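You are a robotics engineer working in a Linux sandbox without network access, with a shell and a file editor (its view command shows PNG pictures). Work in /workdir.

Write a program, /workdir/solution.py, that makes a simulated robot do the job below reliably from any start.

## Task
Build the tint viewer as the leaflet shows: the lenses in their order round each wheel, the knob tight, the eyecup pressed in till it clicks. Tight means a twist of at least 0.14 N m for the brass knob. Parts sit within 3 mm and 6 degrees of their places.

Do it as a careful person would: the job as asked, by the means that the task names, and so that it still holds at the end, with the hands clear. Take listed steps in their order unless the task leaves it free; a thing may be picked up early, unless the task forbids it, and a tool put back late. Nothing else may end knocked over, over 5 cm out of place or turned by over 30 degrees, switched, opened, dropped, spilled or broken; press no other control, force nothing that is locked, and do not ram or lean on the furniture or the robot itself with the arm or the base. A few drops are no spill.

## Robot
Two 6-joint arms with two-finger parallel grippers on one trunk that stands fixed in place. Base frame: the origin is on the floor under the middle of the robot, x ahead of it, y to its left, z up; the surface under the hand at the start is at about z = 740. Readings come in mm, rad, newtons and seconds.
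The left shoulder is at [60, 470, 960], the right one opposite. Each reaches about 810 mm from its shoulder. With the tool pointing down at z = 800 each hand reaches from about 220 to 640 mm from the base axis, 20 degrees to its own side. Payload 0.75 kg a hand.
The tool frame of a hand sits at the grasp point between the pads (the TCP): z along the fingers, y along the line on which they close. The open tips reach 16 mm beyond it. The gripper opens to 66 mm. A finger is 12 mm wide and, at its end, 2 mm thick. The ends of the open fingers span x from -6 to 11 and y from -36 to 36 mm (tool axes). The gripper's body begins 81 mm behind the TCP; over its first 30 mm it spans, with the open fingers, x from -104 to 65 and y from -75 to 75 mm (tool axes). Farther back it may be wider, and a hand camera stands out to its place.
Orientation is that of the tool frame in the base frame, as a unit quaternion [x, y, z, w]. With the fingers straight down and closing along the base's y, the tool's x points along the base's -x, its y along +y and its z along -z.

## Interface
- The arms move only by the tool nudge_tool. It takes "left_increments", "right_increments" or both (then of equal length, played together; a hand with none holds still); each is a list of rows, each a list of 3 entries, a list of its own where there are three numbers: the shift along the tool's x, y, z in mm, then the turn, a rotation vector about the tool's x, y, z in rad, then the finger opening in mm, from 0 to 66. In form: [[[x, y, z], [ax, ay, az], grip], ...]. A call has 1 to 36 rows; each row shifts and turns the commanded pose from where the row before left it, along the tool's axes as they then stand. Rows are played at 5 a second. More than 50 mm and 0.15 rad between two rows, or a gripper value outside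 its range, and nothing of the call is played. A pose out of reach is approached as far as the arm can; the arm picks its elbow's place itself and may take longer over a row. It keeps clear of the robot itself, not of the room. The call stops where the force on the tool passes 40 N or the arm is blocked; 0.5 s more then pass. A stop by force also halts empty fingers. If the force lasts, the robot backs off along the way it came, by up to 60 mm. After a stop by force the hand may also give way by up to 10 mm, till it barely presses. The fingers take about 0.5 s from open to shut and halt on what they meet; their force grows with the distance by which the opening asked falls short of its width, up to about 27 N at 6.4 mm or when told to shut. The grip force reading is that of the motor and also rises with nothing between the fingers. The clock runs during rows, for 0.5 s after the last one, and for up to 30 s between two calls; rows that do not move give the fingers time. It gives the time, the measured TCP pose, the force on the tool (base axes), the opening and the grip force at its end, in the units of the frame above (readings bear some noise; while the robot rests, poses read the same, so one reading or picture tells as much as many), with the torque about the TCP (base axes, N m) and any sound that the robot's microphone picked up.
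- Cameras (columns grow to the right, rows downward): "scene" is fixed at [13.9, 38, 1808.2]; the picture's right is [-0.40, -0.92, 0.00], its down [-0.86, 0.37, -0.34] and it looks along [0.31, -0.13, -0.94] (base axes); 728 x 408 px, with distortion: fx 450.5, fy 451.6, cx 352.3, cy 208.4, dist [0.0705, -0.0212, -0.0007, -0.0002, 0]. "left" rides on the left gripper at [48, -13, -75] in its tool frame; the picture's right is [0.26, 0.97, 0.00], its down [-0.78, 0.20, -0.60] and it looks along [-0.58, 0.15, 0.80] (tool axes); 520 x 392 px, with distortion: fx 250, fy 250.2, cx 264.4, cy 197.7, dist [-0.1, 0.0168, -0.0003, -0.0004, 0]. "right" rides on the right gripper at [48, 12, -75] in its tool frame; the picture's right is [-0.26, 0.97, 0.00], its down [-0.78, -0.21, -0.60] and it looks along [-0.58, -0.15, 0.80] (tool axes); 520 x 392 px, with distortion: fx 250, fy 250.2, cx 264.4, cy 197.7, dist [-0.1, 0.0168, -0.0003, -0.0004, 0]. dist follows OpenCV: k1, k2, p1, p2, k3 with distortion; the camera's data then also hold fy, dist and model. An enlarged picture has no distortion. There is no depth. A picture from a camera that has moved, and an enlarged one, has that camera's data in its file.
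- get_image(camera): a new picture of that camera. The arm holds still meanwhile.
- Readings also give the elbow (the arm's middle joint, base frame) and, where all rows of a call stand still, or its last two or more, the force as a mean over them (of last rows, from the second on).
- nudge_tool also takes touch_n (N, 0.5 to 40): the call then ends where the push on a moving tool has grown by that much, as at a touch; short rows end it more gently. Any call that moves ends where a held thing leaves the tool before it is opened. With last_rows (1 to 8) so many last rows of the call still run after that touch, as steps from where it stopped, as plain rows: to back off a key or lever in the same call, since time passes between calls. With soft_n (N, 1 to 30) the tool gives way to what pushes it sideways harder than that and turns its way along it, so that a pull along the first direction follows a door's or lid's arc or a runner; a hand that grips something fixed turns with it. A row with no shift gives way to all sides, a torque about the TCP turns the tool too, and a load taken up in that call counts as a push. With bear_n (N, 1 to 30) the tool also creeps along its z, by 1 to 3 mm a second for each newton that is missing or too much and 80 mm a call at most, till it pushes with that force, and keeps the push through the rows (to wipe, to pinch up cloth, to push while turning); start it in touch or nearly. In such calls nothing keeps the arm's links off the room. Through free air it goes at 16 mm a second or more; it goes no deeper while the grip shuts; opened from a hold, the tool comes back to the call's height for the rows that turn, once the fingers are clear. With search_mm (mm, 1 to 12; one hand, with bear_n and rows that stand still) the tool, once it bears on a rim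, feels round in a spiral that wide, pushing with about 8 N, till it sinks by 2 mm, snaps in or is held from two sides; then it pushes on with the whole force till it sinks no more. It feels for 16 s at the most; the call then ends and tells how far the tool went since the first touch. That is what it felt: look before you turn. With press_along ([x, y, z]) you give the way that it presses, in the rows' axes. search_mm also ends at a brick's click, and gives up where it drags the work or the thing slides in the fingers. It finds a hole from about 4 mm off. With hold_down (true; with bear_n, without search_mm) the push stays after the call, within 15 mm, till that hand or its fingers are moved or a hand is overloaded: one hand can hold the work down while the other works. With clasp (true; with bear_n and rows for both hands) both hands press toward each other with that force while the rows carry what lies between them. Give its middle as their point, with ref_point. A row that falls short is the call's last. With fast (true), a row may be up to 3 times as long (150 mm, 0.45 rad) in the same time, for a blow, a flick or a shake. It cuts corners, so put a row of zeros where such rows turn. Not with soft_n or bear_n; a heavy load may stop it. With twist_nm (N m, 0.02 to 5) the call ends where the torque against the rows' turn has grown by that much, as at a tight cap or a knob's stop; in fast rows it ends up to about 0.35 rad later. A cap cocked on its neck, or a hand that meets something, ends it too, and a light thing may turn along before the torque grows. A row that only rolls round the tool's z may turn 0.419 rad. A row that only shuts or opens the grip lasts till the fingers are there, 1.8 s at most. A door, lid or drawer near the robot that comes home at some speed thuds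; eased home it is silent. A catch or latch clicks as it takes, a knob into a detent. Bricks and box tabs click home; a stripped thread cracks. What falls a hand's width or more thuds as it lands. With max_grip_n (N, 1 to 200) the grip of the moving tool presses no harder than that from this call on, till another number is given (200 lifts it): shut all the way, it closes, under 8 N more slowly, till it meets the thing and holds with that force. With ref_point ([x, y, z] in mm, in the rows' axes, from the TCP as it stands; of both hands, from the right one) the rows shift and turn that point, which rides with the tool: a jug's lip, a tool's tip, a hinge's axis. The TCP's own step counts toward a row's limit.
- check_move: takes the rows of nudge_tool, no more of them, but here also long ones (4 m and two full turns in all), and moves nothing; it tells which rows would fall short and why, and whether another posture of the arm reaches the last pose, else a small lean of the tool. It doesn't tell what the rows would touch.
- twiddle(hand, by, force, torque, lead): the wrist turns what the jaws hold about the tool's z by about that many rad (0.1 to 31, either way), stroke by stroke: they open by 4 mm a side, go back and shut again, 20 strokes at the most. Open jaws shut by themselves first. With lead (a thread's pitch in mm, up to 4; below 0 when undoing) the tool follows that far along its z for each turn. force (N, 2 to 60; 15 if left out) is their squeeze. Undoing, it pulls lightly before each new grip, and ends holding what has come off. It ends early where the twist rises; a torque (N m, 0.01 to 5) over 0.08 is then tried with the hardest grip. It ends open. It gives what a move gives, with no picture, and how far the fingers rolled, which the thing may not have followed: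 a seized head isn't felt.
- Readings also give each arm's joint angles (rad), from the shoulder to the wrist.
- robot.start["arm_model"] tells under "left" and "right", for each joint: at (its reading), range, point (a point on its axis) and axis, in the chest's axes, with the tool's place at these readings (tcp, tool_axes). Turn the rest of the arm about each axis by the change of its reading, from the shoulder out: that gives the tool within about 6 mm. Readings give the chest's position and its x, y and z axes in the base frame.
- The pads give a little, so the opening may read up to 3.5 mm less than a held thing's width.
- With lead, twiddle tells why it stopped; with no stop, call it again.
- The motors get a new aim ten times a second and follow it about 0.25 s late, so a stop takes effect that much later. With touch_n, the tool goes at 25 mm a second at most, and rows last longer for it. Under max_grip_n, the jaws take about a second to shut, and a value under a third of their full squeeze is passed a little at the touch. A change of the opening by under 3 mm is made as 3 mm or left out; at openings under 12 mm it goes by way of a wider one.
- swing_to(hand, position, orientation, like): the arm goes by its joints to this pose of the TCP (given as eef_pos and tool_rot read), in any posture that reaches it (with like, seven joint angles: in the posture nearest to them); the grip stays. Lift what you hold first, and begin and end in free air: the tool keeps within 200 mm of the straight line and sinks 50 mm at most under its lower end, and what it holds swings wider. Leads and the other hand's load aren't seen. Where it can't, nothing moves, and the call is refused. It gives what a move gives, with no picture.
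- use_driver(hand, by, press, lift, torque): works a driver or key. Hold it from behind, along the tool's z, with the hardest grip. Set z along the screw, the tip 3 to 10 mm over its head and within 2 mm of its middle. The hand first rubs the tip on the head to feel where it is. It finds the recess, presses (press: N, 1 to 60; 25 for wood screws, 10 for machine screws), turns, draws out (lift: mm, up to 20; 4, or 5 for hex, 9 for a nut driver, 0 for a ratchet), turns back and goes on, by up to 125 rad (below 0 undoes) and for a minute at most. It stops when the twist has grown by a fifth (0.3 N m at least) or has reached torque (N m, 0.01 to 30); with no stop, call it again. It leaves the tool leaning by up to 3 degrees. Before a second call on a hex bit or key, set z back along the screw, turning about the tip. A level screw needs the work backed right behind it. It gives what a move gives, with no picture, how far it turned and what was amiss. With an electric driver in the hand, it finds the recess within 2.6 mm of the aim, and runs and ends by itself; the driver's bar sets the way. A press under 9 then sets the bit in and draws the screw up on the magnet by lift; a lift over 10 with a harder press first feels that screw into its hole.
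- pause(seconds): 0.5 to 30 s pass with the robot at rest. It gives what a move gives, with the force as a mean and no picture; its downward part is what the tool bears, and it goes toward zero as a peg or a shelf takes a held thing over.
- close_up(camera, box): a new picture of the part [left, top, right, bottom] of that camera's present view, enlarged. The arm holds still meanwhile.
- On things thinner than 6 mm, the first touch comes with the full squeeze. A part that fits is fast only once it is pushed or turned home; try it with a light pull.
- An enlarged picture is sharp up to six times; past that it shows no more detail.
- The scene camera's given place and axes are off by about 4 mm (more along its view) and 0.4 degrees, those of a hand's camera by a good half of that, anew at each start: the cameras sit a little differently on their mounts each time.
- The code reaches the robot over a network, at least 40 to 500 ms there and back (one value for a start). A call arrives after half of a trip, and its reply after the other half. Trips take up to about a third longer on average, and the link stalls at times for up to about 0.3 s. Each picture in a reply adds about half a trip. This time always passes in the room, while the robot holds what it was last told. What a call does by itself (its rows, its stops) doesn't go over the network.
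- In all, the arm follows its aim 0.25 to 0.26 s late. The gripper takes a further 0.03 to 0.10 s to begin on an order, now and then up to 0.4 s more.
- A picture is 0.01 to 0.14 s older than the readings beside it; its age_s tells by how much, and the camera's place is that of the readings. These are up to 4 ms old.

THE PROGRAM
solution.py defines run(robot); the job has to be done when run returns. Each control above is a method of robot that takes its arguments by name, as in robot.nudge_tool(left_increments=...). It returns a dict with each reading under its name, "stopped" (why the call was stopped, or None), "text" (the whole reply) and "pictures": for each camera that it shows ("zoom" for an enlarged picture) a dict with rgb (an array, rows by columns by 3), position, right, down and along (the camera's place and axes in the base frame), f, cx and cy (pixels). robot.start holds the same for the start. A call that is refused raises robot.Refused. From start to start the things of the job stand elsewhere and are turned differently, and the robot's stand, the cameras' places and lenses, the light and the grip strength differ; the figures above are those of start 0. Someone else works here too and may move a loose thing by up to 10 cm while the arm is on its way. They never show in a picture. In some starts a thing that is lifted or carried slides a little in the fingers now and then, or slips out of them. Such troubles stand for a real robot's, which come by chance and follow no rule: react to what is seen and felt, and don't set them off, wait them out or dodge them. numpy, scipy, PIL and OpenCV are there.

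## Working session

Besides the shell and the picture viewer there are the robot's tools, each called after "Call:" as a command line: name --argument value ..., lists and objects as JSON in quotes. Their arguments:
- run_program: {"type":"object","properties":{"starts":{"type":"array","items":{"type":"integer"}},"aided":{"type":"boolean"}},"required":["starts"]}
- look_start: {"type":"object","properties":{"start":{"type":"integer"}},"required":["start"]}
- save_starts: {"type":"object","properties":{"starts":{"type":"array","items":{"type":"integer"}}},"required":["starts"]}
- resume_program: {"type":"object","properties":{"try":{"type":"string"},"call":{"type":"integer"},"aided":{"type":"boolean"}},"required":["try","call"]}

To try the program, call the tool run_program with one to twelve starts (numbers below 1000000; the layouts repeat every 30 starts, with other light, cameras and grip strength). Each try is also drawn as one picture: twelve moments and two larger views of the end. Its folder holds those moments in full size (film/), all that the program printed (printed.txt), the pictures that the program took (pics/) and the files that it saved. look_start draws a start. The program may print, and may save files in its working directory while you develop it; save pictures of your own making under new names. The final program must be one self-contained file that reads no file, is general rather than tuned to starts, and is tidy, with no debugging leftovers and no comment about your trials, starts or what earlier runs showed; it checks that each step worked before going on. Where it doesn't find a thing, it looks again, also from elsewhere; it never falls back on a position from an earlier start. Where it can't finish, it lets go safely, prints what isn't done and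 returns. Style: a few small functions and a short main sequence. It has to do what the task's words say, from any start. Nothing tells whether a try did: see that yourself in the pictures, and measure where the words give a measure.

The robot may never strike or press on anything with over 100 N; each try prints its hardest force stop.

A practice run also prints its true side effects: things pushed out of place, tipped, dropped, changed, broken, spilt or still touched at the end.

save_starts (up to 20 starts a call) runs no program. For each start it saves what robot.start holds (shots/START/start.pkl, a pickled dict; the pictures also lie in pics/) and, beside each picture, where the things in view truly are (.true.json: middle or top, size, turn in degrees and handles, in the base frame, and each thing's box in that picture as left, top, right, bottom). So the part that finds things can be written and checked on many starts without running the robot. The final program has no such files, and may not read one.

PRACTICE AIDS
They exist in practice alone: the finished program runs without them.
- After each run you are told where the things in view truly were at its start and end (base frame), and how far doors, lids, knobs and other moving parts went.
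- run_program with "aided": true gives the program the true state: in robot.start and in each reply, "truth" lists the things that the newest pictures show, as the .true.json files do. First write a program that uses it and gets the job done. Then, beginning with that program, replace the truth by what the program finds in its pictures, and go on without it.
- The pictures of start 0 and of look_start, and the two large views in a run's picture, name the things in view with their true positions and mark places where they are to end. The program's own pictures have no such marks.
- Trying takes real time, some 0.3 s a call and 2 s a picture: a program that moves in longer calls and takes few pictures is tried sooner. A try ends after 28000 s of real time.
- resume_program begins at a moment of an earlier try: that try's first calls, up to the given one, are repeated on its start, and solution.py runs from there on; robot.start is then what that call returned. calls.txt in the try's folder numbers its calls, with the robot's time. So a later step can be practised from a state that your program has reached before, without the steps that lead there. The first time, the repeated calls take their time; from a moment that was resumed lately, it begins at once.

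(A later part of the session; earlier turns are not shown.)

```bash
cd /workdir && cat src/e_calib.py src/f_bench.py
```

```text
# ---------------------------------------------------------------- calibration

TABLE, FLOOR, PLATE = 740.0, 745.0, 755.0       # heights of the table, the trays' floors and the base's top

AROUND = np.array([(0, 0), (-110, 0), (0, 110), (0, -110), (100, 0)])


class Calibration:
    """Fits both arms' errors to sightings of marks: parts that lie level at a known height."""

    def __init__(self, arms):
        self.arms, self.marks, self.sightings = arms, [], []
        self.finger_fit = dict.fromkeys(arms, 0.5)

    def add(self, arm, view, T, height, mark=None):
        """Takes in a sighting and gives its mark: a new one if there was none, or if the part must have been moved."""
        seen = (arm, arm.q, inv(view.pose) @ T)
        if mark is not None:
            self.sightings.append((*seen, mark))
            if self.adjust()[-1] < 15:
                return mark
            self.sightings.pop()
        self.marks.append(upright(*T[:2, 3], height, heading(T)))
        self.sightings.append((*seen, len(self.marks) - 1))
        self.adjust()
        return len(self.marks) - 1

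    def fingers(self, arm, view):
        """Places the camera relative to the fingers, by the best sighting of them so far."""
        if self.finger_fit[arm] > 0.93:
            return
        slack = np.array([4, 4, 4, 0.002, 0.002, 0.004])
        whole = View(view.picture, view.pose)
        T, quality = whole.locate(finger_edges(arm.gap), view.pose @ inv(arm.given_camera), 7, slack=slack)
        if quality > self.finger_fit[arm]:
            arm.camera, self.finger_fit[arm] = inv(T) @ view.pose, quality

    def adjust(self):
        """Fits errors and marks anew; gives by how many standard errors each sighting then misses."""
        n = len(ERRORS)
        arms, q, seen, mark = map(np.array, zip(*self.sightings))

        def marks(x):
            return np.array([stepped(T, np.r_[s[:2], 0, 0, 0, s[2] / 100])
                             for T, s in zip(self.marks, x[2 * n:].reshape(-1, 3))])

        def misses(x):
            cameras = np.zeros((len(q), 4, 4))
            for arm, errors in zip(self.arms, x[:2 * n].reshape(2, n) * ERRORS):
                cameras[arms == arm] = arm.pose(q[arms == arm], errors) @ arm.camera
            return difference(cameras @ seen, marks(x)[mark]) / (0.5, 0.5, 0.5, 0.002, 0.002, 0.002)

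        x = np.concatenate([arm.errors / ERRORS for arm in self.arms] + [np.zeros(3 * len(self.marks))])
        trust = np.ones((len(q), 1))
        for tolerance in (8, 4, 4):
            x = least_squares(lambda x: np.r_[(misses(x) * trust).ravel(), x[:2 * n], x[2 * n:] / 100], x, max_nfev=6).x
            miss = norm(misses(x), axis=1)
            trust = 1 / np.hypot(1, miss[:, None] / tolerance)
        for arm, errors in zip(self.arms, x[:2 * n].reshape(2, n) * ERRORS):
            arm.errors = errors
        self.marks = list(marks(x))
        return miss


def reachable(arm, make_pose, lean=0.0):
    """The pose that make_pose gives for the least lean, from this one on, at which the arm is not stretched out."""
    for lean in np.arange(lean, 0.75, 0.05):
        if arm.stretch(make_pose(lean)) < 580:
            break
    return make_pose(lean)


def find_mark(arm, calibration, shape, height, spots):
    """Looks at one spot after the other until the part shows; the arm may not be calibrated yet."""
    for spot in spots:
        point = np.array([*spot, height])
        arm.go(reachable(arm, lambda lean: arm.vantage(point, 380, arm.bearing(point), lean), -0.1))
        view = arm.look()
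        calibration.fingers(arm, view)
        T, quality = view.spot(shape, frame(point), 150)
        if quality > 0.45:
            return calibration.add(arm, view, T, height)
    raise Unfinished("a wheel or the base is nowhere to be seen")


def circle_mark(arm, calibration, shape, mark, views):
    """Sights a mark from several (distance, turn, lean), and follows it if someone moves it."""
    for distance, turn, lean in views:
        known = calibration.marks[mark]
        point = moved(known, (20 if shape is BASE else 0, 0, 0))
        T = reachable(arm, lambda lean: arm.vantage(point, distance, arm.bearing(point) + turn, lean), lean)
        if arm.joints(T) is not None:
            arm.go(T)
            view = arm.look()
            calibration.fingers(arm, view)
            T, quality = view.locate(shape, known, 30, WAVERING, FREE)
            if quality > 0.45:
                mark = calibration.add(arm, view, T, known[2, 3], mark)
            else:
                mark = find_mark(arm, calibration, shape, known[2, 3], point[:2] + AROUND)
    return mark


def calibrate(arms):
    """Calibrates both arms on the wheels and the base; gives the poses of the base and of the wheels."""
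    calibration, base, wheels = Calibration(arms), None, []
    for arm in arms:
        arm.go(parking(arm))
    for arm in arms:
        y = 310 * np.sign(arm.shoulder[1])
        wheel = find_mark(arm, calibration, WHEEL, FLOOR, (520, y) + AROUND)
        views = [(290, 1.3, 0), (230, 0.4, 0.35), (230, -0.4, -0.2), (290, -1.3, 0)]
        wheels.append(circle_mark(arm, calibration, WHEEL, wheel, views))
        if base is None:
            base = find_mark(arm, calibration, BASE, PLATE, calibration.marks[wheel][:2, 3] - (60, y) + AROUND)
        base = circle_mark(arm, calibration, BASE, base, [(300, 0.5, 0), (260, -0.5, 0.3)])
        arm.go(parking(arm))
    return calibration, calibration.marks[base], [calibration.marks[k] for k in wheels]


def parking(arm):
    return hand_pose((290, 0.85 * arm.shoulder[1], 960), 0)


# ---------------------------------------------------------------- what is where

STOCK = {WHEEL: 2, BRIDGE: 1, EYECUP: 1, LENS: 12, KNOB: 1, SPACER: 3}
STANDS = {BRIDGE: 10, SPACER: 6}       # these parts lie on stands of this height in the trays
COLOURS = {"green": (97, 183, 98), "brown": (153, 105, 76), "grey": (185, 177, 165), "red": (245, 86, 81),
           "orange": (240, 159, 91), "yellow": (250, 245, 125), "pink": (253, 200, 222), "purple": (152, 99, 188),
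           "black": (86, 80, 72), "blue": (82, 115, 205), "teal": (73, 200, 180), "cream": (238, 236, 220)}
CRUISE = 878.0                         # the height at which the fingers' ends pass over everything
COMPASS = polar(1, np.arange(120) * np.pi / 60)


class Part:
    """A thing that lies loose, or rides on a parent: another part or an arm."""

    def __init__(self, shape, T, colour=None, viewer=None):
        self.shape, self.local, self.parent = shape, T, None
        self.colour, self.viewer, self.name = colour, viewer, None

    def pose(self):
        return self.local if self.parent is None else self.parent.pose() @ self.local

    def middle(self):
        return moved(self.pose(), self.shape.middle)

    def put(self, T, parent=None):
        self.parent, self.local = parent, T if parent is None else inv(parent.pose()) @ T


def extent(shape, T):
    """How far a part's footprint reaches in each direction of the compass."""
    return (moved(T, shape.skin)[:, :2] @ COMPASS).max(0)


def apart(a, b):
    """The gap between two footprints."""
    return (-a - np.roll(b, len(b) // 2)).max(-1)


def raised(T, height):
    return frame((0, 0, height)) @ T


def within_reach(arm, T):
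    """T, drawn in toward the arm as far as its reach demands."""
    while arm.stretch(T) > 596:
        T = upright(*polar(-2, arm.bearing(moved(T, WRIST))), 0) @ T
    return T


def cruising(arm, T):
    """The pose above T at which the tool may travel."""
    return within_reach(arm, raised(T, max(0, CRUISE - moved(T, TIP)[2])))


def park(arm):
    if norm(difference(arm.pose(), parking(arm))[:3]) > 40:
        arm.go(cruising(arm, arm.pose()), parking(arm))


class Bench:
    """The arms and all that is known about the things before them."""

    def __init__(self, arms):
        self.arms = arms
        self.calibration, base, wheels = calibrate(arms)
        self.base = self.top = Part(BASE, base)       # `top` is the base or the wheel that was fitted last
        self.stands, self.lost, self.shaken = [], None, False
        self.parts = [self.base] + [Part(WHEEL, T) for T in wheels]
        self.trays = [self.find_tray(arm, T) for arm, T in zip(arms, wheels)]

    def things(self, *but):
        return [(p.shape, p.pose()) for p in self.parts if p not in but]

    def family(self, part):
        """A part and all that rides on it."""
        return [part] + [kin for p in self.parts if p.parent is part for kin in self.family(p)]

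    def whole(self, part, shapes=tuple(STOCK)):
        """One shape for a part and those things of these shapes that ride on it."""
        kin = [p for p in self.family(part) if p is part or p.shape in shapes]
        return joined([(p.shape, inv(part.pose()) @ p.pose()) for p in kin])

    def loose(self, shape):
        return [p for p in self.parts if p.shape is shape and not isinstance(p.parent, Part)]

    def held(self, arm):
        return next((p for p in self.parts if p.parent is arm), None)

    def other(self, arm):
        return self.arms[1 - self.arms.index(arm)]

    def nearest(self, point):
        return min(self.arms, key=lambda arm: norm(point[:2] - arm.shoulder[:2]))

    def forget(self, part):
        self.parts.remove(part)
        self.lost = part.middle()[:2]

    def obstacles(self, part, T):
        """Points on all that stands near a pose and might be in the way of fingers that hold the part there."""
        own = part.shape.skin[part.shape.skin[:, 2] > 40]
        things = self.things(part) + self.stands + [(TRAY, tray) for tray in self.trays]
        points = np.vstack([moved(T, own)] + [moved(pose, shape.skin) for shape, pose in things])
        return points[(norm(points[:, :2] - T[:2, 3], axis=1) < 220) & (points[:, 2] > moved(T, part.shape.skin)[:, 2].min() - 6)]

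    def lowest(self, arm, part, T):
        """The lowest pose over T at which a held part and the hand stay well clear of everything."""
        points, own = self.obstacles(part, T @ part.local), moved(T @ part.local, part.shape.skin)
        under = points[norm(points[:, :2] - own[:, :2].mean(0), axis=1) < part.shape.radius + 12, 2]
        T = raised(T, under.max(initial=FLOOR) + 14 - own[:, 2].min())
        while clearance(T, part.shape.width + 10, points) < 8:
            T = raised(T, 8)
        return T

    def low_way(self, arm, part, T):
        """Poses by which a held part gets to T no higher than need be, so that it would not fall far."""
        n = int(max(norm(difference(T, arm.pose())[:2]) / 60, 1)) + 1
        path = arm.pose(np.linspace(arm.q, arm.need(T), 3 * n + 1))
        heights = [self.lowest(arm, part, raised(P, -100))[2, 3] for P in path]
        way = [raised(P, max(heights[max(k - 3, 0):k + 4]) - P[2, 3]) for k, P in enumerate(path) if k % 3 == 0]
        return [within_reach(arm, P) for P in way]

    def travel(self, arm, T):
        """Takes one hand over everything to a pose, with the other one out of its way."""
        park(self.other(arm))
        start, part, way = arm.pose(), self.held(arm), []
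        if norm(difference(T, start)[:2]) > 20:
            way = self.low_way(arm, part, T) if part else [cruising(arm, start), cruising(arm, T)]
            way = way[int(way[0][2, 3] < start[2, 3] + 8):len(way) - int(way[-1][2, 3] < T[2, 3] + 8)]
        arm.go(*way, T, pace=30 if part else 40, learn=0.3)

    def watch(self, arm, point, distance, facing=None, lean=0.15):
        facing, arm.opening = arm.bearing(point) if facing is None else facing, 66.0
        self.travel(arm, reachable(arm, lambda lean: arm.vantage(point, distance, facing, lean), lean))

    def find_tray(self, arm, wheel):
        guess = upright(*wheel[:2, 3] - (75, 49 * np.sign(arm.shoulder[1])), TABLE)
        for facing in (0, 0.7, -0.7):
            self.watch(arm, guess[:3, 3], 400, facing, -0.1)
            T, quality = arm.look().locate(TRAY, guess, 110, spins(np.arange(-0.2, 0.21, 0.04)), others=self.things())
            if quality > 0.45:
                return upright(*T[:2, 3], TABLE, heading(T))
        raise Unfinished("a tray is nowhere to be seen")

    def sight(self, arm, part):
        """Measures a part that is about where it should be, and tells whether it is."""
        if part is self.top:
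            return self.sight_work(arm)
        view = arm.look(part.middle(), part.shape.radius + 13)
        T, quality = view.measure(part.shape, part.pose(), 12, others=self.things(*self.family(part)))
        if quality > 0.5:
            part.put(T, part.parent)
        return quality > 0.5

    def sight_work(self, arm):
        """Measures where the assembly is by its top part, then how the base is turned under it."""
        base, top = self.base, self.top
        view = arm.look(top.middle(), 125)
        T, quality = view.locate(self.whole(top), top.pose(), 12, WAVERING, UPRIGHT, self.things(*self.family(top)))
        if quality < 0.5:
            return False
        base.put(frame(T[:3, 3] - top.pose()[:3, 3]) @ base.pose())
        if top is not base:
            others = self.things(base, *(p for p in self.family(base) if p.shape is BRIDGE))
            turns = spins(np.arange(-0.2, 0.21, 0.025))
            under, quality = view.locate(self.whole(base, [BRIDGE]), base.pose(), 1, turns, PINNED, others)
            if quality > 0.45:
                base.put(upright(*base.pose()[:3, 3], heading(under)))
        top.put(upright(*T[:3, 3], heading(T)), top.parent)
        self.shaken = False
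        return True

    def find_work(self, arm):
        """Finds the assembly with an empty hand, also if someone has moved it."""
        point = self.top.pose()[:3, 3]
        for shift in [None, *AROUND]:
            if shift is not None:
                self.watch(arm, point + (*shift, 0), 400, lean=0.0)
                T, quality = arm.look().spot(self.whole(self.base), self.base.pose(), 130)
                if quality < 0.4:
                    continue
                self.base.put(upright(*T[:2, 3], PLATE, heading(T)))
            self.watch(arm, self.top.pose()[:3, 3], 270, lean=0.0)
            if self.sight_work(arm):
                return
        raise Unfinished("the base is nowhere to be seen")

    def missing(self):
        return [shape for shape, count in STOCK.items() if sum(p.shape is shape for p in self.parts) < count]

    def is_new(self, shape, T):
        return all(norm(moved(T, shape.middle) - p.middle()) > 14 for p in self.parts if p.shape is shape)

    def inspect(self, arm, shape, guess, fallen):
        """Takes a close, slanting look at what may be a part; notes it if it is one, and tells so."""
        point = moved(guess, shape.middle)
        self.watch(arm, point, 240)
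        view = arm.look(point, shape.radius + (22 if fallen else 14))
        T, quality = view.measure(shape, guess, 14, spins([0, np.pi]) if shape is BRIDGE else UNTURNED, self.things())
        if fallen:
            level = upright(*point, heading(T)) @ frame(-shape.middle)
            tumbled = view.measure(shape, level, 20, shape.tumbles(), self.things())
            T, quality = tumbled if tumbled[1] > quality + 0.03 else (T, quality)
        if quality < 0.66 or not self.is_new(shape, T) or moved(T, shape.skin)[:, 2].min() < TABLE - 8:
            return False
        self.parts.append(Part(shape, T, view.colour(shape, T), arm))
        if shape in STANDS and not fallen:
            self.stands.append((shape, raised(T, -STANDS[shape])))
        return True

    def scan(self, arm, point, facing, fallen):
        """Searches one wide picture for the parts that are missing, and inspects the likeliest places."""
        self.watch(arm, point, 370, facing, 0.0)
        view, guesses, seen, misses = arm.look(), [], [], 0
        view.ignore(self.things() + [(TRAY, T) for T in self.trays])
        for shape in self.missing():
            turns = shape.tumbles() if fallen and shape.repeat == ROUND else shape.yaws()
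            level = frame(point + (0, 0, STANDS.get(shape, 0)))
            guesses += [(score, shape, T) for score, T in view.search(shape, level, 220, turns, spacing=4) if score > 0.4]
        for _, shape, T in sorted(guesses, key=lambda guess: -guess[0]):
            middle = moved(T, shape.middle)
            fresh = all(norm(middle[:2] - place[:2]) > reach or kind not in (shape, None) for kind, place, reach in seen)
            if fresh and misses < 3 and shape in self.missing() and self.is_new(shape, T):
                found = self.inspect(arm, shape, view.fit(shape, T)[0], fallen)
                seen.append((None if found else shape, middle, shape.radius + 8))
                misses += not found

    def survey(self):
        """Looks from one place after the other until all parts are known, first where one was lost."""
        near = [] if self.lost is None else [np.r_[self.lost, FLOOR], self.top.pose()[:3, 3] + (0, 0, 8)]
        views = [(point, turn) for turn in (0, 0.9, -0.9) for point in near]
        for x, y, turn in ((-20, 0, 0), (0, -100, 0.5), (-60, 80, -0.6), (-60, -190, 0), (60, 0, 1), (60, -190, -0.6)):
            views += [(T[:3, 3] + (x, y * s, FLOOR - TABLE), turn * s) for T, s in zip(self.trays, (1, -1))]
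        for k, (point, turn) in enumerate(views * 2):
            if not self.missing():
                return
            arm = self.nearest(point)
            self.scan(arm, point, arm.bearing(point) + turn, fallen=bool(near) or k >= len(views))
        raise Unfinished("a part is nowhere to be seen")

    def name_lenses(self):
        """Gives each lens the name of its colour, allowing for the two cameras' casts."""
        lenses, names = [p for p in self.parts if p.shape is LENS], np.array(list(COLOURS))
        miss = np.array([p.colour for p in lenses])[:, None] - np.log(np.array(list(COLOURS.values())) + 8)
        named = np.array([names == p.name for p in lenses])
        for _ in range(3):
            rows, columns = linear_sum_assignment((miss ** 2).sum(2) - 99 * named)
            for same in ([p.viewer is arm for p in lenses] for arm in self.arms):
                miss[same] -= np.median(miss[rows, columns][same], 0) if sum(same) > 2 else 0
        for lens, name in zip(lenses, names[columns]):
            lens.name = name

    def find(self, shape, seat, name):
        """A loose part of this kind: the one in a hand, else the one nearest to its seat, where it may have fallen."""
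        if shape in self.missing():
            self.inspect(self.nearest(seat[:3, 3]), shape, seat, fallen=True)
        self.survey()
        self.name_lenses()
        parts = [p for p in self.loose(shape) if p.name == name]
        return min(parts, key=lambda p: (p.parent is None, norm(p.middle() - seat[:3, 3])))
```

```bash
cd /workdir && cat src/g_plan.py src/h_handle.py
```

```text
# ---------------------------------------------------------------- planning

LEANS = (0, 0.07, 0.14, 0.21, 0.3, 0.4, 0.5, 0.6, 0.7, 0.8, 0.9)
ANY_LEAN = np.arange(-12, 12) * np.pi / 12
STOPOVER = 3.0                         # the cost of setting a part down on the way, in the units of `efforts`


class Seat(Part):
    """A place for a part, on a parent or on the bench, and how deep the part slides down to it."""

    def __init__(self, parent, local, depth=0.0):
        self.parent, self.local, self.depth = parent, local, depth


def turns(shape):
    """The turns about its own axis that a part may have in the fingers."""
    return np.array([upright(0, 0, 0, yaw) for yaw in np.arange(0, 2 * np.pi, np.pi if shape is BRIDGE else np.pi / 12)])


def grips(shape, leans=LEANS):
    """The ways to hold a part, as tool poses in its frame: a row for each place and lean, a column for each turn."""
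    heights = (shape.hold, shape.hold + 4.3, min(2 * shape.middle[2] - 2.5, shape.hold + 10))
    return np.array([turns(shape) @ hand_pose((x + np.clip(8 * np.sin(lean), -4, 4), 0,
                                               np.interp(abs(lean), (0, 1, np.pi), heights)), 0, lean)
                     for x in ((0, -36, 36) if shape is BRIDGE else (0,)) for lean in leans])


def strain(arm, tools, twist=1.3):
    """How awkward these poses are for an arm's joints; infinite if it is stretched out or its wrist may lock."""
    q, stretch = abs(arm.posture(tools)), arm.stretch(tools)
    cost = 0.4 * (q[..., 3] + q[..., 5]) + 6 * np.maximum(0.6 - q[..., 4], 0) + np.maximum(stretch - 560, 0) / 30
    easy = (q[..., 3] < twist) & (0.3 < q[..., 4]) & (q[..., 4] < 2.05) & (q[..., 5] < 2.7)
    return np.where(easy & (220 < stretch) & (stretch < 588), cost, np.inf)


def efforts(bench, part, T, holds, rise):
    """For each arm and hold, how awkward it is to hold the part at T and up to `rise` above it."""
    points, tools, gap = bench.obstacles(part, T), T @ holds, part.shape.width + 12
    corners, lean = np.vstack(gripper_bodies(gap)), np.arccos(-tools[..., 2, 2].clip(-1, 1))
    lowest = (tools[..., 2, :3] @ corners.T + 0.1 * corners[:, 2]).min(-1) + tools[..., 2, 3]
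    off_middle = norm((holds[..., :3, :3] @ TIP + holds[..., :3, 3])[..., :2], axis=-1)
    cost = np.where(lowest > moved(T, part.shape.skin)[:, 2].min() - 3, 3 * lean + 10 * lean ** 2 + off_middle / 30, np.inf)
    costs = np.array([cost + np.maximum(strain(arm, tools), strain(arm, raised(tools, rise))) for arm in bench.arms])
    for row, column in zip(*np.nonzero(np.isfinite(costs).any(0))):
        costs[:, row, column] += max(5 - clearance(tools[row, column], gap, points), 0) ** 2 / 4
    return costs


def leg(shape, taking, leaving):
    """The cheapest way from one place to another in one grip: its cost, and (arm, row, column there, column here)."""
    n = taking.shape[-1]
    alike = (np.arange(n)[:, None] - np.arange(n)) * shape.repeat % n == 0
    total = np.where(alike, taking[..., None] + leaving[..., None, :], np.inf)
    choice = np.unravel_index(total.argmin(), total.shape)
    return total[choice], choice


def free_spots(bench, part):
    """Seats on the table and in the trays where a part can be set down."""
    taken = [extent(*thing) for thing in bench.things(part) + bench.stands]
    trays = np.array([extent(TRAY, T) for T in bench.trays])
    front = min(T[0, 3] for T in bench.trays) - 165
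    yaws = np.arange(0, 2 * np.pi, np.pi / 4) if part.shape is BRIDGE else [0.0]
    for x, y, yaw in itertools.product(front + np.arange(35, 260, 35), np.arange(-350, 351, 35), yaws):
        own = extent(part.shape, upright(x, y, 0, yaw))
        if min(apart(own, other) for other in taken) > 12:
            if (trays - own).min(1).max() > 14:
                yield Seat(None, upright(x, y, FLOOR, yaw))
            elif (trays.max(0) - own).min() > 0 and min(apart(own, tray) for tray in trays) > 8:
                yield Seat(None, upright(x, y, TABLE, yaw))


def route(bench, part, seat):
    """How a part best gets on toward its seat: the arm, its hold, and where it goes next; None if there is no way."""
    shape = part.shape
    holds = fresh = grips(shape)
    if part.parent in bench.arms:
        holds = (turns(shape) @ inv(part.local))[None]
        taking = np.full((2, *holds.shape[:2]), np.inf)
        taking[bench.arms.index(part.parent), 0, 0] = 0
    else:
        taking = efforts(bench, part, part.pose(), holds, 55)
    best, choice, stop = *leg(shape, taking, efforts(bench, part, seat.pose(), holds, seat.depth + 20)), seat
    if best > 8 and np.isfinite(taking).any():
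        onward = efforts(bench, part, seat.pose(), fresh, seat.depth + 20)
        for spot in free_spots(bench, part):
            there = efforts(bench, part, spot.pose(), fresh, 55)
            cost, first = leg(shape, taking, there if holds is fresh else efforts(bench, part, spot.pose(), holds, 55))
            cost += STOPOVER + leg(shape, there, onward)[0]
            if cost < best:
                best, choice, stop = cost, first, spot
    if best > 60:
        return None
    arm, row, start, end = choice
    turn = holds[row, end] @ inv(holds[row, start])
    return bench.arms[arm], holds[row, start], Seat(stop.parent, stop.local @ turn, stop.depth)


def best_hold(bench, part, holds, *poses):
    """The arm and the hold that suit these poses of a part best."""
    costs = sum(efforts(bench, part, T, holds, 80 if part.shape is BASE else 55) for T in poses)
    index, row, column = np.unravel_index(costs.argmin(), costs.shape)
    if costs.min() == np.inf:
        raise Mishap("neither hand can get at it")
    return bench.arms[index], holds[row, column]


def meeting(bench, part, giver, taker):
    """A part's pose in the air with its top toward the taker, and the taker's hold, across the giver's fingers."""
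    poses = frame(bench.base.pose()[:3, 3] + (-50, 0, 225), (np.pi / 2 * np.sign(giver.shoulder[1]), 0, 0)) @ turns(part.shape)
    across = np.arctan2(part.local[1, 1], part.local[1, 0])
    holds = np.array([hand_pose((0, 0, part.shape.hold), across + turn) for turn in (0, np.pi)])
    giving = poses @ inv(part.local)
    costs = (strain(giver, giving, 2.8) + 3 * giving[:, 2, 2])[:, None] + strain(taker, poses[:, None] @ holds, 2.8)
    row, column = np.unravel_index(costs.argmin(), costs.shape)
    return poses[row], holds[column]


def work_place(bench):
    """The shift along the table that brings the base best within both arms' reach."""
    T = bench.base.pose()
    shifts = np.array(list(itertools.product(np.arange(-200, 41, 5.0), np.arange(-130, 131, 5.0))))
    own, along = extent(BASE, T), shifts @ COMPASS
    trays = [extent(TRAY, tray) for tray in bench.trays]
    allowed = (np.maximum(*trays) - own - along).min(1) > min(-15, (np.maximum(*trays) - own).min() - 1)
    for other in trays + [extent(*thing) for thing in bench.things(bench.base)]:
        allowed &= apart(own + np.maximum(along, 0), other) > min(10, apart(own, other) - 1)
    near, far = np.sort([norm(T[:2, 3] + shifts - arm.shoulder[:2], axis=1) for arm in bench.arms], 0)
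    cost = np.maximum(far, 560) + 3 * np.maximum(near - 550, 0) + 0.2 * norm(shifts, axis=1)
    return shifts[np.where(allowed, cost, np.inf).argmin()]


# ---------------------------------------------------------------- handling

STUD = 80.0                            # the height of the axle's end over the base
TIGHT = 0.14                           # N m


def close_on(bench, arm, part, hold, back):
    """Shuts the fingers on a part, after a look from nearby and one more from the place itself."""
    def look():
        if not bench.sight(arm, part):
            if part.parent is None and part is not bench.top:
                bench.forget(part)
            raise Mishap("it is not where it was")

    look()
    T = part.pose() @ hold
    arm.glide(frame(10 * back) @ T)
    arm.glide(T, 6)
    arm.settle(T)
    look()
    if norm(difference(part.pose() @ hold, arm.pose())[:3]) > 4:
        raise Mishap("the fingers did not get round it")
    arm.grip(0)
    if abs(arm.gap + 1 - part.shape.width) > 3:
        raise Mishap("the fingers did not get hold of it")
    part.put(part.pose(), arm)


def grasp(bench, arm, part, hold):
    arm.opening = min(part.shape.width + 14, 66.0)
    bench.travel(arm, raised(part.pose() @ hold, 55 if part.shape is not BASE else 80))
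    close_on(bench, arm, part, hold, np.array([0, 0, 1]))


def withdraw(bench, arm):
    """Straight up: with care as long as the fingers, or what they hold, are among other things."""
    start, base = arm.pose(), bench.base.pose()[:3, 3]
    part, rise = bench.held(arm), 16
    if part and norm((part.pose()[:3, 3] - base)[:2]) < (70 if part.shape is BRIDGE else 10):
        rise = max(base[2] + STUD + 6 - part.pose()[2, 3], rise)
    if moved(start, TIP)[2] < CRUISE - 15:
        arm.glide(within_reach(arm, raised(start, rise)))
        if not part:
            arm.go(within_reach(arm, raised(start, 50)))
    if not arm.synced:
        arm.sync()


def check_hold(arm, part):
    """Measures how the part sits in the fingers, where it may have slid or swung; tells whether it shows there."""
    view, fits = arm.look(part.middle(), part.shape.radius + 15), []
    for swing in sorted(np.arange(-10, 11) * min(0.12, 4 / part.shape.radius), key=abs):
        guess = arm.pose() @ frame(TIP, (0, swing, 0)) @ frame(-TIP) @ part.local
        fits.append(view.measure(part.shape, guess, 9))
        if fits[-1][1] > 0.68:
            break
    T, quality = max(fits, key=lambda fit: fit[1])
    if quality > 0.5:
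        part.put(T, arm)
    return quality > 0.5


def lower(arm, T, depth):
    """Brings the tool down to T from `depth` above it, and wriggles it wherever the part catches."""
    height = depth + 3
    arm.glide(raised(T, height))
    arm.settle(raised(T, height), 1)
    while height > -1.5:
        height = max(height - (6 if height > depth - 18 else 15), -1.5)
        arm.go(raised(T, height), pace=10, learn=0.1)
        for radius in (1.5, 2.5, 3.5, None):
            if arm.pose()[2, 3] - T[2, 3] < max(height, 0) + 2.7:
                break
            if radius is None:
                raise Mishap("it does not go down")
            circle = [stepped(T, np.r_[polar(radius, a), height - radius, 0, 0, 0.006 * radius * np.sin(2 * a)])
                      for a in np.arange(0, 7, 0.9)]
            arm.go(*circle, raised(T, height), pace=10, learn=0)


def release(bench, arm, part, parent):
    arm.grip(min(part.shape.width + 9, 66))
    part.put(part.pose(), parent)
    withdraw(bench, arm)


def adopt(part, seat):
    """Counts a part as fitted if it was seen in its seat, and tells whether it was."""
    T, goal = part.pose(), seat.pose()
    miss, turn = difference(T, goal), wrapped(heading(T) - heading(goal), 2 * np.pi / part.shape.repeat)
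    if norm(miss[:2]) > 4 or abs(miss[2]) > 3 or tilt(T) > 0.09 or (part.shape is BRIDGE and abs(turn) > 0.1):
        return False
    part.put(goal @ upright(0, 0, 0, turn if part.shape is WHEEL else 0), seat.parent)
    return True


def check_placed(bench, arm, part, T):
    part.put(T)
    if not bench.sight(arm, part):
        bench.forget(part)
        raise Mishap("it does not show in its place")


def put_aside(bench, arm, part):
    """Sets a held part down gently on the handiest free spot, at the slant that it has now."""
    slanted = frame(-part.middle()) @ part.pose()
    slanted = raised(slanted, -moved(slanted, part.shape.skin)[:, 2].min())
    holds = (inv(slanted) @ turns(part.shape) @ slanted @ inv(part.local))[None]
    poses = [frame(spot.pose()[:3, 3]) @ upright(0, 0, 0, heading(spot.pose()) - heading(slanted)) @ slanted
             for spot in free_spots(bench, part)]
    costs, T = min(((efforts(bench, part, T, holds, 55)[bench.arms.index(arm), 0], T) for T in poses),
                   key=lambda choice: choice[0].min())
    bench.travel(arm, raised(T @ holds[0, costs.argmin()], 40))
    arm.glide(T @ holds[0, costs.argmin()], 8)
    release(bench, arm, part, None)
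    bench.forget(part)


def hand_over(bench, part):
    """Passes a part that is held from below or from the side to the other hand, which takes it from its top."""
    giver, taker = part.parent, bench.other(part.parent)
    T, hold = meeting(bench, part, giver, taker)
    park(taker)
    giver.go(within_reach(giver, raised(giver.pose(), T[2, 3] - 40 - part.middle()[2])), T @ inv(part.local), pace=30)
    try:
        check_hold(giver, part)
        taker.opening = part.shape.width + 14.0
        taker.go(part.pose() @ raised(hold, 120), part.pose() @ raised(hold, 55))
        close_on(bench, taker, part, hold, part.pose()[:3, 2])
    finally:
        free = bench.other(part.parent)
        free.grip(part.shape.width + 12)
        free.glide(free.pose() @ frame((0, 0, -50)))
        free.go(free.pose() @ frame((0, 0, -50)), parking(free))
        part.parent.go(parking(part.parent), pace=30)


def set_right(bench, part):
    """Gets a part that has fallen over, or has swung in the fingers, into a hold from its top."""
    if part.parent is None:
        arm, hold = best_hold(bench, part, grips(part.shape, ANY_LEAN), part.pose())
        grasp(bench, arm, part, hold)
        withdraw(bench, arm)
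    if part.local[2, 2] > -0.35 and part.shape.repeat == ROUND:
        return hand_over(bench, part)
    put_aside(bench, part.parent, part)
    raise Mishap("it had to be set down again")


def approach(bench, arm, part, seat):
    """Brings a held part over its seat and measures both; gives the tool's pose that would seat it."""
    def hover():
        bench.travel(arm, raised(seat.pose() @ inv(part.local), seat.depth + 16))

    hover()
    if not check_hold(arm, part):
        put_aside(bench, arm, part)
        raise Mishap("it does not show in the fingers")
    hidden = part.shape is WHEEL and not bench.shaken       # a wheel may hide the base, which has just been seen
    if seat.parent and not bench.sight_work(arm) and not hidden:
        bench.find_work(bench.other(arm))
        hover()
        bench.sight_work(arm)
    if efforts(bench, part, seat.pose(), inv(part.local)[None, None], 0)[bench.arms.index(arm)] > 30:
        raise Mishap("it sits awry in the fingers")
    return seat.pose() @ inv(part.local)


def deliver(bench, part, seat):
    """Takes a part to its seat, by way of stopovers if no single grip does for both ends."""
    for _ in range(6):
        if part.parent is None and adopt(part, seat):
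            return part
        plan = route(bench, part, seat)
        if plan is None:
            set_right(bench, part)
            continue
        arm, hold, stop = plan
        if part.parent is None:
            grasp(bench, arm, part, hold)
            withdraw(bench, arm)
        lower(arm, approach(bench, arm, part, stop), stop.depth)
        release(bench, arm, part, None)
        check_placed(bench, arm, part, stop.pose())
    raise Mishap("it does not get into its seat")


def hover_over_work(bench, part, holds, opening):
    """Brings the best suited hand over a part of the assembly; gives its arm and its hold."""
    arm, hold = best_hold(bench, part, holds, part.pose())
    arm.opening = opening
    bench.travel(arm, raised(part.pose() @ hold, 35))
    if not bench.sight_work(arm):
        bench.find_work(arm)
        raise Mishap("the base has moved")
    return arm, hold


def tighten(arm, friction):
    """Turns on in small steps with the hardest grip; tells whether the twist is safely over the one asked for."""
    arm.grip(0)
    twists = [0.0] * 3
    while len(twists) < 12 and np.mean(twists[-3:]) - friction < TIGHT + 0.08:
        arm.roll(arm.rolled() + 0.05)
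        twists.append(arm.twist)
    return np.mean(twists[-3:]) - friction > TIGHT + 0.02


def screw_home(bench, knob, seat):
    """Runs the knob down its thread stroke by stroke, and tightens it."""
    arm, hold = hover_over_work(bench, knob, (turns(KNOB) @ hand_pose((-TIP[0], 0, KNOB.hold), 0))[None], 42.0)
    idling = [0.04]                               # the twist that the wrist reads while the knob runs freely
    for _ in range(12):
        arm.roll(-2.6)
        if not bench.sight(arm, knob):
            raise Mishap("it does not show on the axle")
        T = upright(*knob.pose()[:3, 3], heading(arm.pose() @ inv(hold))) @ hold
        arm.glide(T)
        arm.settle(T, 2)
        arm.grip(0, 18)
        tight = arm.roll(2.5, 0.25, twist_nm=0.08) and tighten(arm, np.clip(np.median(idling), 0, 0.08))
        idling.append(arm.twist)
        arm.grip(42)
        if tight:
            withdraw(bench, arm)
            check_placed(bench, arm, knob, seat.pose())
            if adopt(knob, seat):
                return
            raise Mishap("it is tight before it is down")
    raise Mishap("it does not get tight")


def press_home(bench, cup):
    """Presses on the eyecup's rim with the fingers' ends, harder and harder until it clicks."""
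    if any(arm.clicked for arm in bench.arms):
        return
    arm, hold = hover_over_work(bench, cup, (turns(EYECUP) @ hand_pose((0, 0, 28), 0))[None], 33.0)
    T = cup.pose() @ hold
    arm.glide(raised(T, 5))
    arm.settle(raised(T, 5))
    arm.go(raised(T, -2), pace=10, learn=0)
    q = arm.q
    for force in (6, 11, 16, 20, 24, 27, 30, 33, 36):
        clicked = arm.clicked
        arm.push(q, force)
        if clicked or arm.force[2] > 35:
            break
    arm.push(arm.q, 0)
    withdraw(bench, arm)
    if not arm.clicked:
        raise Mishap("it does not click")


def slide(bench, goal):
    """Moves the assembly's top part to the goal without lifting it."""
    part, parent, holds = bench.top, bench.top.parent, grips(bench.top.shape)
    step = inv(part.pose()) @ goal
    if norm(step[:2, 3]) > 1:                     # the jaws push it squarely, so that it cannot slide out of them
        holds = holds[:, abs(holds[0, :, :2, 1] @ step[:2, 3]) > 0.8 * norm(step[:2, 3])]
    arm, hold = best_hold(bench, part, holds, part.pose(), goal)
    grasp(bench, arm, part, hold)
    bias = arm.bias.copy()
    try:
        arm.glide(part.pose() @ step @ inv(part.local))
    finally:
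        arm.bias = bias
        arm.go(arm.pose(), pace=10, learn=0)
        release(bench, arm, part, parent)


def recover(bench):
    """After a mishap: notes what has left the fingers, and takes the hands up."""
    bench.shaken = True
    for arm in bench.arms:
        arm.read(arm.robot.pause(seconds=0.5))
        part = bench.held(arm)
        if part is not None and abs(arm.gap + 1 - part.shape.width) > 4:
            bench.forget(part)
        if bench.held(arm) is None and arm.opening == 0:
            arm.grip(min(arm.gap + 10, 66))
        arm.bias[:], arm.synced = 0, False
        withdraw(bench, arm)
```

```bash
cd /workdir && cat src/i_main.py dev/hook.py dev/ed.py dev/build.py
```

```text
# ---------------------------------------------------------------- the job

# The leaflet's order, anticlockwise from above, beginning at the post.
LOWER = ("green", "brown", "grey", "red", "orange", "yellow")
UPPER = ("pink", "purple", "black", "blue", "teal", "cream")


def persist(bench, what, step, *arguments):
    """Does a step, and tries it again after a mishap."""
    trouble = None
    for _ in range(7):
        try:
            if trouble is not None:
                recover(bench)
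            return step(bench, *arguments)
        except Mishap as mishap:
            trouble = mishap
            print(f"{what}: {mishap}")
    raise Unfinished(f"{what}: {trouble}")


def draw_base_near(bench):
    """Draws the base to where both arms reach all of it."""
    for _ in range(2):
        if norm(work_place(bench)) > 20:
            slide(bench, upright(*work_place(bench), 0) @ bench.base.pose())
            bench.find_work(bench.nearest(bench.base.middle()))


def prepare_base(bench):
    """Brings the bare base within reach, and calibrates both arms on it where it then stands."""
    bench.find_work(bench.nearest(bench.base.middle()))
    draw_base_near(bench)
    mark = len(bench.calibration.marks)
    bench.calibration.marks.append(upright(*bench.base.pose()[:2, 3], PLATE, heading(bench.base.pose())))
    for arm in bench.arms:
        bench.travel(arm, cruising(arm, arm.pose()))
        mark = circle_mark(arm, bench.calibration, BASE, mark, [(250, 0.6, 0), (250, -0.6, 0.2)])
    bench.base.put(bench.calibration.marks[mark])


def fit(bench, shape, seat, name=None):
    return deliver(bench, bench.find(shape, seat.pose(), name), seat)


def align_wheel(bench):
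    """Turns the top wheel until its first lens is in line with the post."""
    wheel = bench.top
    for _ in range(4):
        bench.find_work(bench.nearest(wheel.middle()))
        if abs(heading(wheel.local)) < 0.04:
            return
        slide(bench, wheel.pose() @ upright(0, 0, 0, -heading(wheel.local)))
    raise Mishap("it does not stay in line")


def on_axle(bench, height, x=0.0):
    return Seat(bench.base, upright(x, 0, height), STUD - height)


def build_deck(bench, height, colours):
    """A spacer, a wheel, and the wheel's lenses."""
    persist(bench, "spacer", fit, SPACER, on_axle(bench, height))
    persist(bench, "base", draw_base_near)
    wheel = bench.top = persist(bench, "wheel", fit, WHEEL, on_axle(bench, height + 8))
    for colour, place in zip(colours, SEATS):
        persist(bench, colour + " lens", fit, LENS, Seat(wheel, upright(*place, 0), 6), colour)
    persist(bench, "wheel", align_wheel)


def build(bench):
    persist(bench, "parts", Bench.survey)
    persist(bench, "base", prepare_base)
    build_deck(bench, 1, LOWER)
    build_deck(bench, 27, UPPER)
    persist(bench, "spacer", fit, SPACER, on_axle(bench, 53))
    bridge = persist(bench, "bridge", fit, BRIDGE, on_axle(bench, 61, 54))
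    knob = persist(bench, "knob", fit, KNOB, Seat(bridge, upright(-54, 0, 13.5), 6))
    persist(bench, "tightening the knob", screw_home, knob, Seat(bridge, upright(-54, 0, 6)))
    for arm in bench.arms:
        arm.clicked = False
    cup = persist(bench, "eyecup", fit, EYECUP, Seat(bridge, upright(0, 0, 2), 5))
    persist(bench, "pressing the eyecup in", press_home, cup)


def clear_hands(arms, bench):
    """Sets down what a hand still holds, and takes both hands away."""
    for arm in arms:
        try:
            if bench and bench.held(arm):
                put_aside(bench, arm, bench.held(arm))
        except Mishap as mishap:
            print(f"setting a part down: {mishap}")
        try:
            arm.grip(min(arm.gap + 10, 66))
            arm.glide(cruising(arm, arm.pose()), 30)
            arm.go(parking(arm))
        except Mishap as mishap:
            print(f"clearing the hands: {mishap}")


def run(robot):
    arms, bench = [Arm(robot, side) for side in ("left", "right")], None
    try:
        bench = Bench(arms)
        build(bench)
        print("The tint viewer is built.")
    except (Mishap, Unfinished, robot.Refused) as trouble:
        print(f"The tint viewer is not finished, from this step on: {trouble}")
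    clear_hands(arms, bench)
# ---- development logging
import pickle, time, traceback, sys
np.set_printoptions(suppress=True, precision=2, linewidth=200)
LOG=[]
class Spy:
    def __init__(s,r): s.r=r; s.start=r.start; s.Refused=r.Refused; s.n=0; s.t=0; s.last=r.start
    def __getattr__(s,k):
        f=getattr(s.r,k)
        def g(**a):
            r=f(**a); s.n+=1; s.t=r.get('t',s.t)
            if 't' in r: s.last=r
            if r.get('truth'): s.truth=r['truth']
            if r.get('stopped'): dbg('  STOP',k,r['stopped'])
            if k!='close_up':
                for l in r.get('text','').splitlines():
                    if l.strip() and not l.startswith(('t:','left','right','chest')): dbg('  TEXT',l[:300],[x for x in r if not x.startswith(('left','right','chest')) and x not in('t','text','stopped','pictures')])
            LOG.append(dict(kind='call',n=s.n,name=k,args={x:(len(y) if 'incre' in x else y) for x,y in a.items()},r={x:y for x,y in r.items() if x!='pictures'}))
            return r
        return g
_vi=View.__init__
def _vinit(s,picture,pose,blockers=()):
    _vi(s,picture,pose,blockers); s.rec=dict(kind='view',n=SPY.n,pic=picture,pose=pose,blockers=blockers,fits=[],tag=''); LOG.append(s.rec)
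View.__init__=_vinit
_vf=View.fit
def _vfit(s,shape,guess,*a,**k):
    T,q=_vf(s,shape,guess,*a,**k); name=[n for n,v in globals().items() if v is shape]
    others=k.get('others',a[1] if len(a)>1 else ())
    P,_=s.edges(shape,T,others); P=P[s.shows(P)] if len(P) else P
    s.rec['fits'].append(dict(id=len(shape.fixed),name=name[0] if name else '?',guess=guess,T=T,q=q,px=s.pixels(P).astype(np.float32))); return T,q
View.fit=_vfit
_print=print
DBG=open('dbg.txt','w')
def dbg(*a): _print(f'[{SPY.n} {SPY.t:.0f}s]',*a,file=DBG,flush=True)
def print(*a,**k): dbg('!!',*a);_print(f'[{SPY.n}]',*a,**k)
def nm(sh): return [n for n,v in globals().items() if v is sh][0]
def deg(a): return round(float(np.degrees(a)),1)
def wrap(name,after=None,before=None,owner=None):
    f=getattr(owner,name) if owner else globals().get(name)
    if f is None: return
    def g(*a,**k):
        c=before(*a,**k) if before else None
        r=f(*a,**k)
        if after: after(r,c,*a,**k)
        return r
    setattr(owner,name,g) if owner else globals().__setitem__(name,g)
def facing(T): return round(deg(np.arctan2(-T[0,1],T[1,1])))
def d6(A,B):
    d=difference(A,B);return f'{d[:3].round(1)} {np.degrees(d[3:]).round(1)}'
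def lastq(): return round(float(max([f['q'] for f in [e for e in LOG if e['kind']=='view'][-1]['fits']]+[0])),2)
wrap('route',lambda r,c,b,p,s:dbg('route NONE',p.pose()[:3,2:].T) if r is None else dbg('route',r[0].side,'lean',round(float(np.arccos(-r[1][2,2].clip(-1,1))),2),'facing',facing(p.pose()@r[1]),facing(r[2].pose()@r[1]),'from',p.pose()[:3,3].round(),'to',r[2].pose()[:3,3].round(),'' if r[2].parent else 'STOPOVER'))
wrap('sight_work',lambda r,c,b,a:dbg('  work','NONE' if not r else d6(b.top.pose(),c[0]),'post',deg(heading(b.base.pose())-c[1]),'wheel',deg(heading(b.top.local)),[round(float(max(f['q'] for f in g)),2) for _,g in itertools.groupby([e for e in LOG if e['kind']=='view'][-1]['fits'],lambda f:f['id'])]),lambda b,a:(b.top.pose(),heading(b.base.pose())),owner=Bench)
wrap('sight',lambda r,c,b,a,p,*k:None if p is b.top else dbg('  sight',nm(p.shape),'NONE' if not r else d6(p.pose(),c),lastq()),lambda b,a,p:p.pose(),owner=Bench)
0 and wrap('find_post',lambda r,c,b,a:dbg('  post',d6(b.base.pose(),c),lastq()),lambda b,a:b.base.pose(),owner=Bench)
def _pl(r,c,a,*k,**kw): LOG.append(dict(kind='play',n=SPY.n,side=a.side,aim=a.aim.copy(),q=a.q.copy(),pose=a.pose(),force=a.force,torque=np.array(r[a.side+'_torque']),J=a.rates(a.nominal,a.q)))
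wrap('play',_pl,owner=Arm)
wrap('push',lambda r,c,a,q,f:dbg('  push',f,d6(a.pose(),a.pose(q)),a.force,((a.aim-a.q)*1000).round(),'gap',a.gap),owner=Arm)
wrap('roll',lambda r,c,a,g,*k,**kw:dbg('  roll %.2f'%a.rolled(),'twist',a.twist,'lag %.3f'%(a.aim-a.q)[5],difference(a.pose(),c)[:3],a.force,r or '') if g>c0[0] else None,lambda a,*k,**kw:(c0.__setitem__(0,a.rolled()),a.pose())[1],owner=Arm)
c0=[0]
wrap('check_hold',lambda r,c,a,p,*k:dbg('  hold',d6(p.pose(),c),lastq(),'gap',a.gap),lambda a,p,*k:p.pose())
wrap('settle',lambda r,c,a,T,*k,**kw:dbg('  settle',SPY.n-c,d6(a.pose(),T)),lambda *a,**k:SPY.n,owner=Arm)
wrap('grip',lambda r,c,a,o,*k:dbg('  grip',o,'gap',a.gap,d6(a.pose(),c)),lambda a,o,*k:a.pose(),owner=Arm)
LOW=[None]
def _lb(a,T,*k): LOW[0]=(T,[])
def _la(r,c,a,T,*k): dbg('  lower',' '.join(LOW[0][1]),'|',d6(a.pose(),T));LOW[0]=None
wrap('lower',_la,_lb)
def _ga(r,c,a,*P,**k):
    if LOW[0]: d=difference(a.pose(),LOW[0][0]);LOW[0][1].append(('W' if len(P)>3 else '')+f'{P[-1][2,3]-LOW[0][0][2,3]:.0f}>{d[2]:.1f}({norm(d[:2]):.1f})')
wrap('go',_ga,owner=Arm)
def _rb(b):
    if LOW[0]: dbg('  lower failed',' '.join(LOW[0][1]));LOW[0]=None
wrap('recover',None,_rb)
wrap('inspect',lambda r,c,b,a,sh,g,*k,**kw:dbg('inspect',nm(sh),g[:3,3].round(),lastq(),f'+ {b.parts[-1].middle().round()} tilt {deg(tilt(b.parts[-1].pose()))}' if r else ''),None,owner=Bench)
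wrap('work_place',lambda r,c,b:norm(r)>20 and dbg('work_place',r,b.base.pose()[:3,3],deg(heading(b.base.pose()))))
wrap('adjust',lambda r,c,cal:dbg('adjust',r[-1].round(1),'max',r.max().round(1)),owner=Calibration)
STEP=[0];SKIP=[0];RESULTS=[]
_persist=globals().get('persist')
def persist(bench,what,*a):
    STEP[0]+=1
    if STEP[0]<=SKIP[0]: return RESULTS[STEP[0]-1]
    checkpoint(f'step {STEP[0]} {what}',(bench,RESULTS));RESULTS.append(_persist(bench,what,*a));return RESULTS[-1]
def resume(robot):
    bench,res=STATE();RESULTS[:]=res;SKIP[0]=len(res)
    for a in bench.arms:a.clicked=getattr(a,'clicked',False)
    build(bench);clear_hands(bench.arms,bench)
_run=globals().get('run')
def run(robot):
    global SPY
    SPY=Spy(robot); SPY.truth=robot.start.get('truth'); LOG.append(dict(kind='start',start=dict(robot.start))); t0=time.time()
    try: (globals().get('test') or (resume if 'STATE' in globals() else _run))(SPY)
    except Exception: print(traceback.format_exc()[-900:])
    finally:
        pickle.dump(LOG,open('log.pkl','wb')); print('real %.0f s, cpu %.0f s'%(time.time()-t0,time.process_time()))
def checkpoint(tag,state):
    import copy
    class P(pickle.Pickler):
        def persistent_id(s,o):
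            if o is SPY: return 'SPY'
            if isinstance(o,Shape):
                for n,v in globals().items():
                    if v is o: return 'G'+n
            if isinstance(o,type) and globals().get(o.__name__) is o and o.__module__==Arm.__module__: return 'G'+o.__name__
    with open(f'ck_{SPY.n}.pkl','wb') as f: P(f).dump(state)
    dbg('== checkpoint',tag)
def restore(b64,n):
    import base64,io,zlib
    class U(pickle.Unpickler):
        def persistent_load(s,i): return SPY if i=='SPY' else globals()[i[1:]]
    SPY.n=n
    return U(io.BytesIO(zlib.decompress(base64.b64decode(b64)))).load()
def sub(p,a,b,cnt=1):
    p='/workdir/'+p;s=open(p).read();assert s.count(a)>=1,(p,a);open(p,'w').write(s.replace(a,b) if cnt==0 else s.replace(a,b,cnt))
def between(p,a,b,new):
    p='/workdir/'+p;s=open(p).read();i=s.index(a);j=s.index(b,i) if b else len(s);open(p,'w').write(s[:i]+new+s[j:])
A,B,C,D,E,F,G,H,I='src/a_geo.py src/b_shapes.py src/c_view.py src/d_arm.py src/e_calib.py src/f_bench.py src/g_plan.py src/h_handle.py src/i_main.py'.split();HOOK='dev/hook.py'
import sys,glob
src=''.join(open(f).read() for f in sorted(glob.glob('/workdir/src/*.py')))
extra=''.join('\n\n'+open(f).read() for f in sys.argv[1:])
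compile(src+extra,'solution.py','exec')
open('/workdir/solution.py','w').write(src+extra)
print(len(src.splitlines()),'lines')
```

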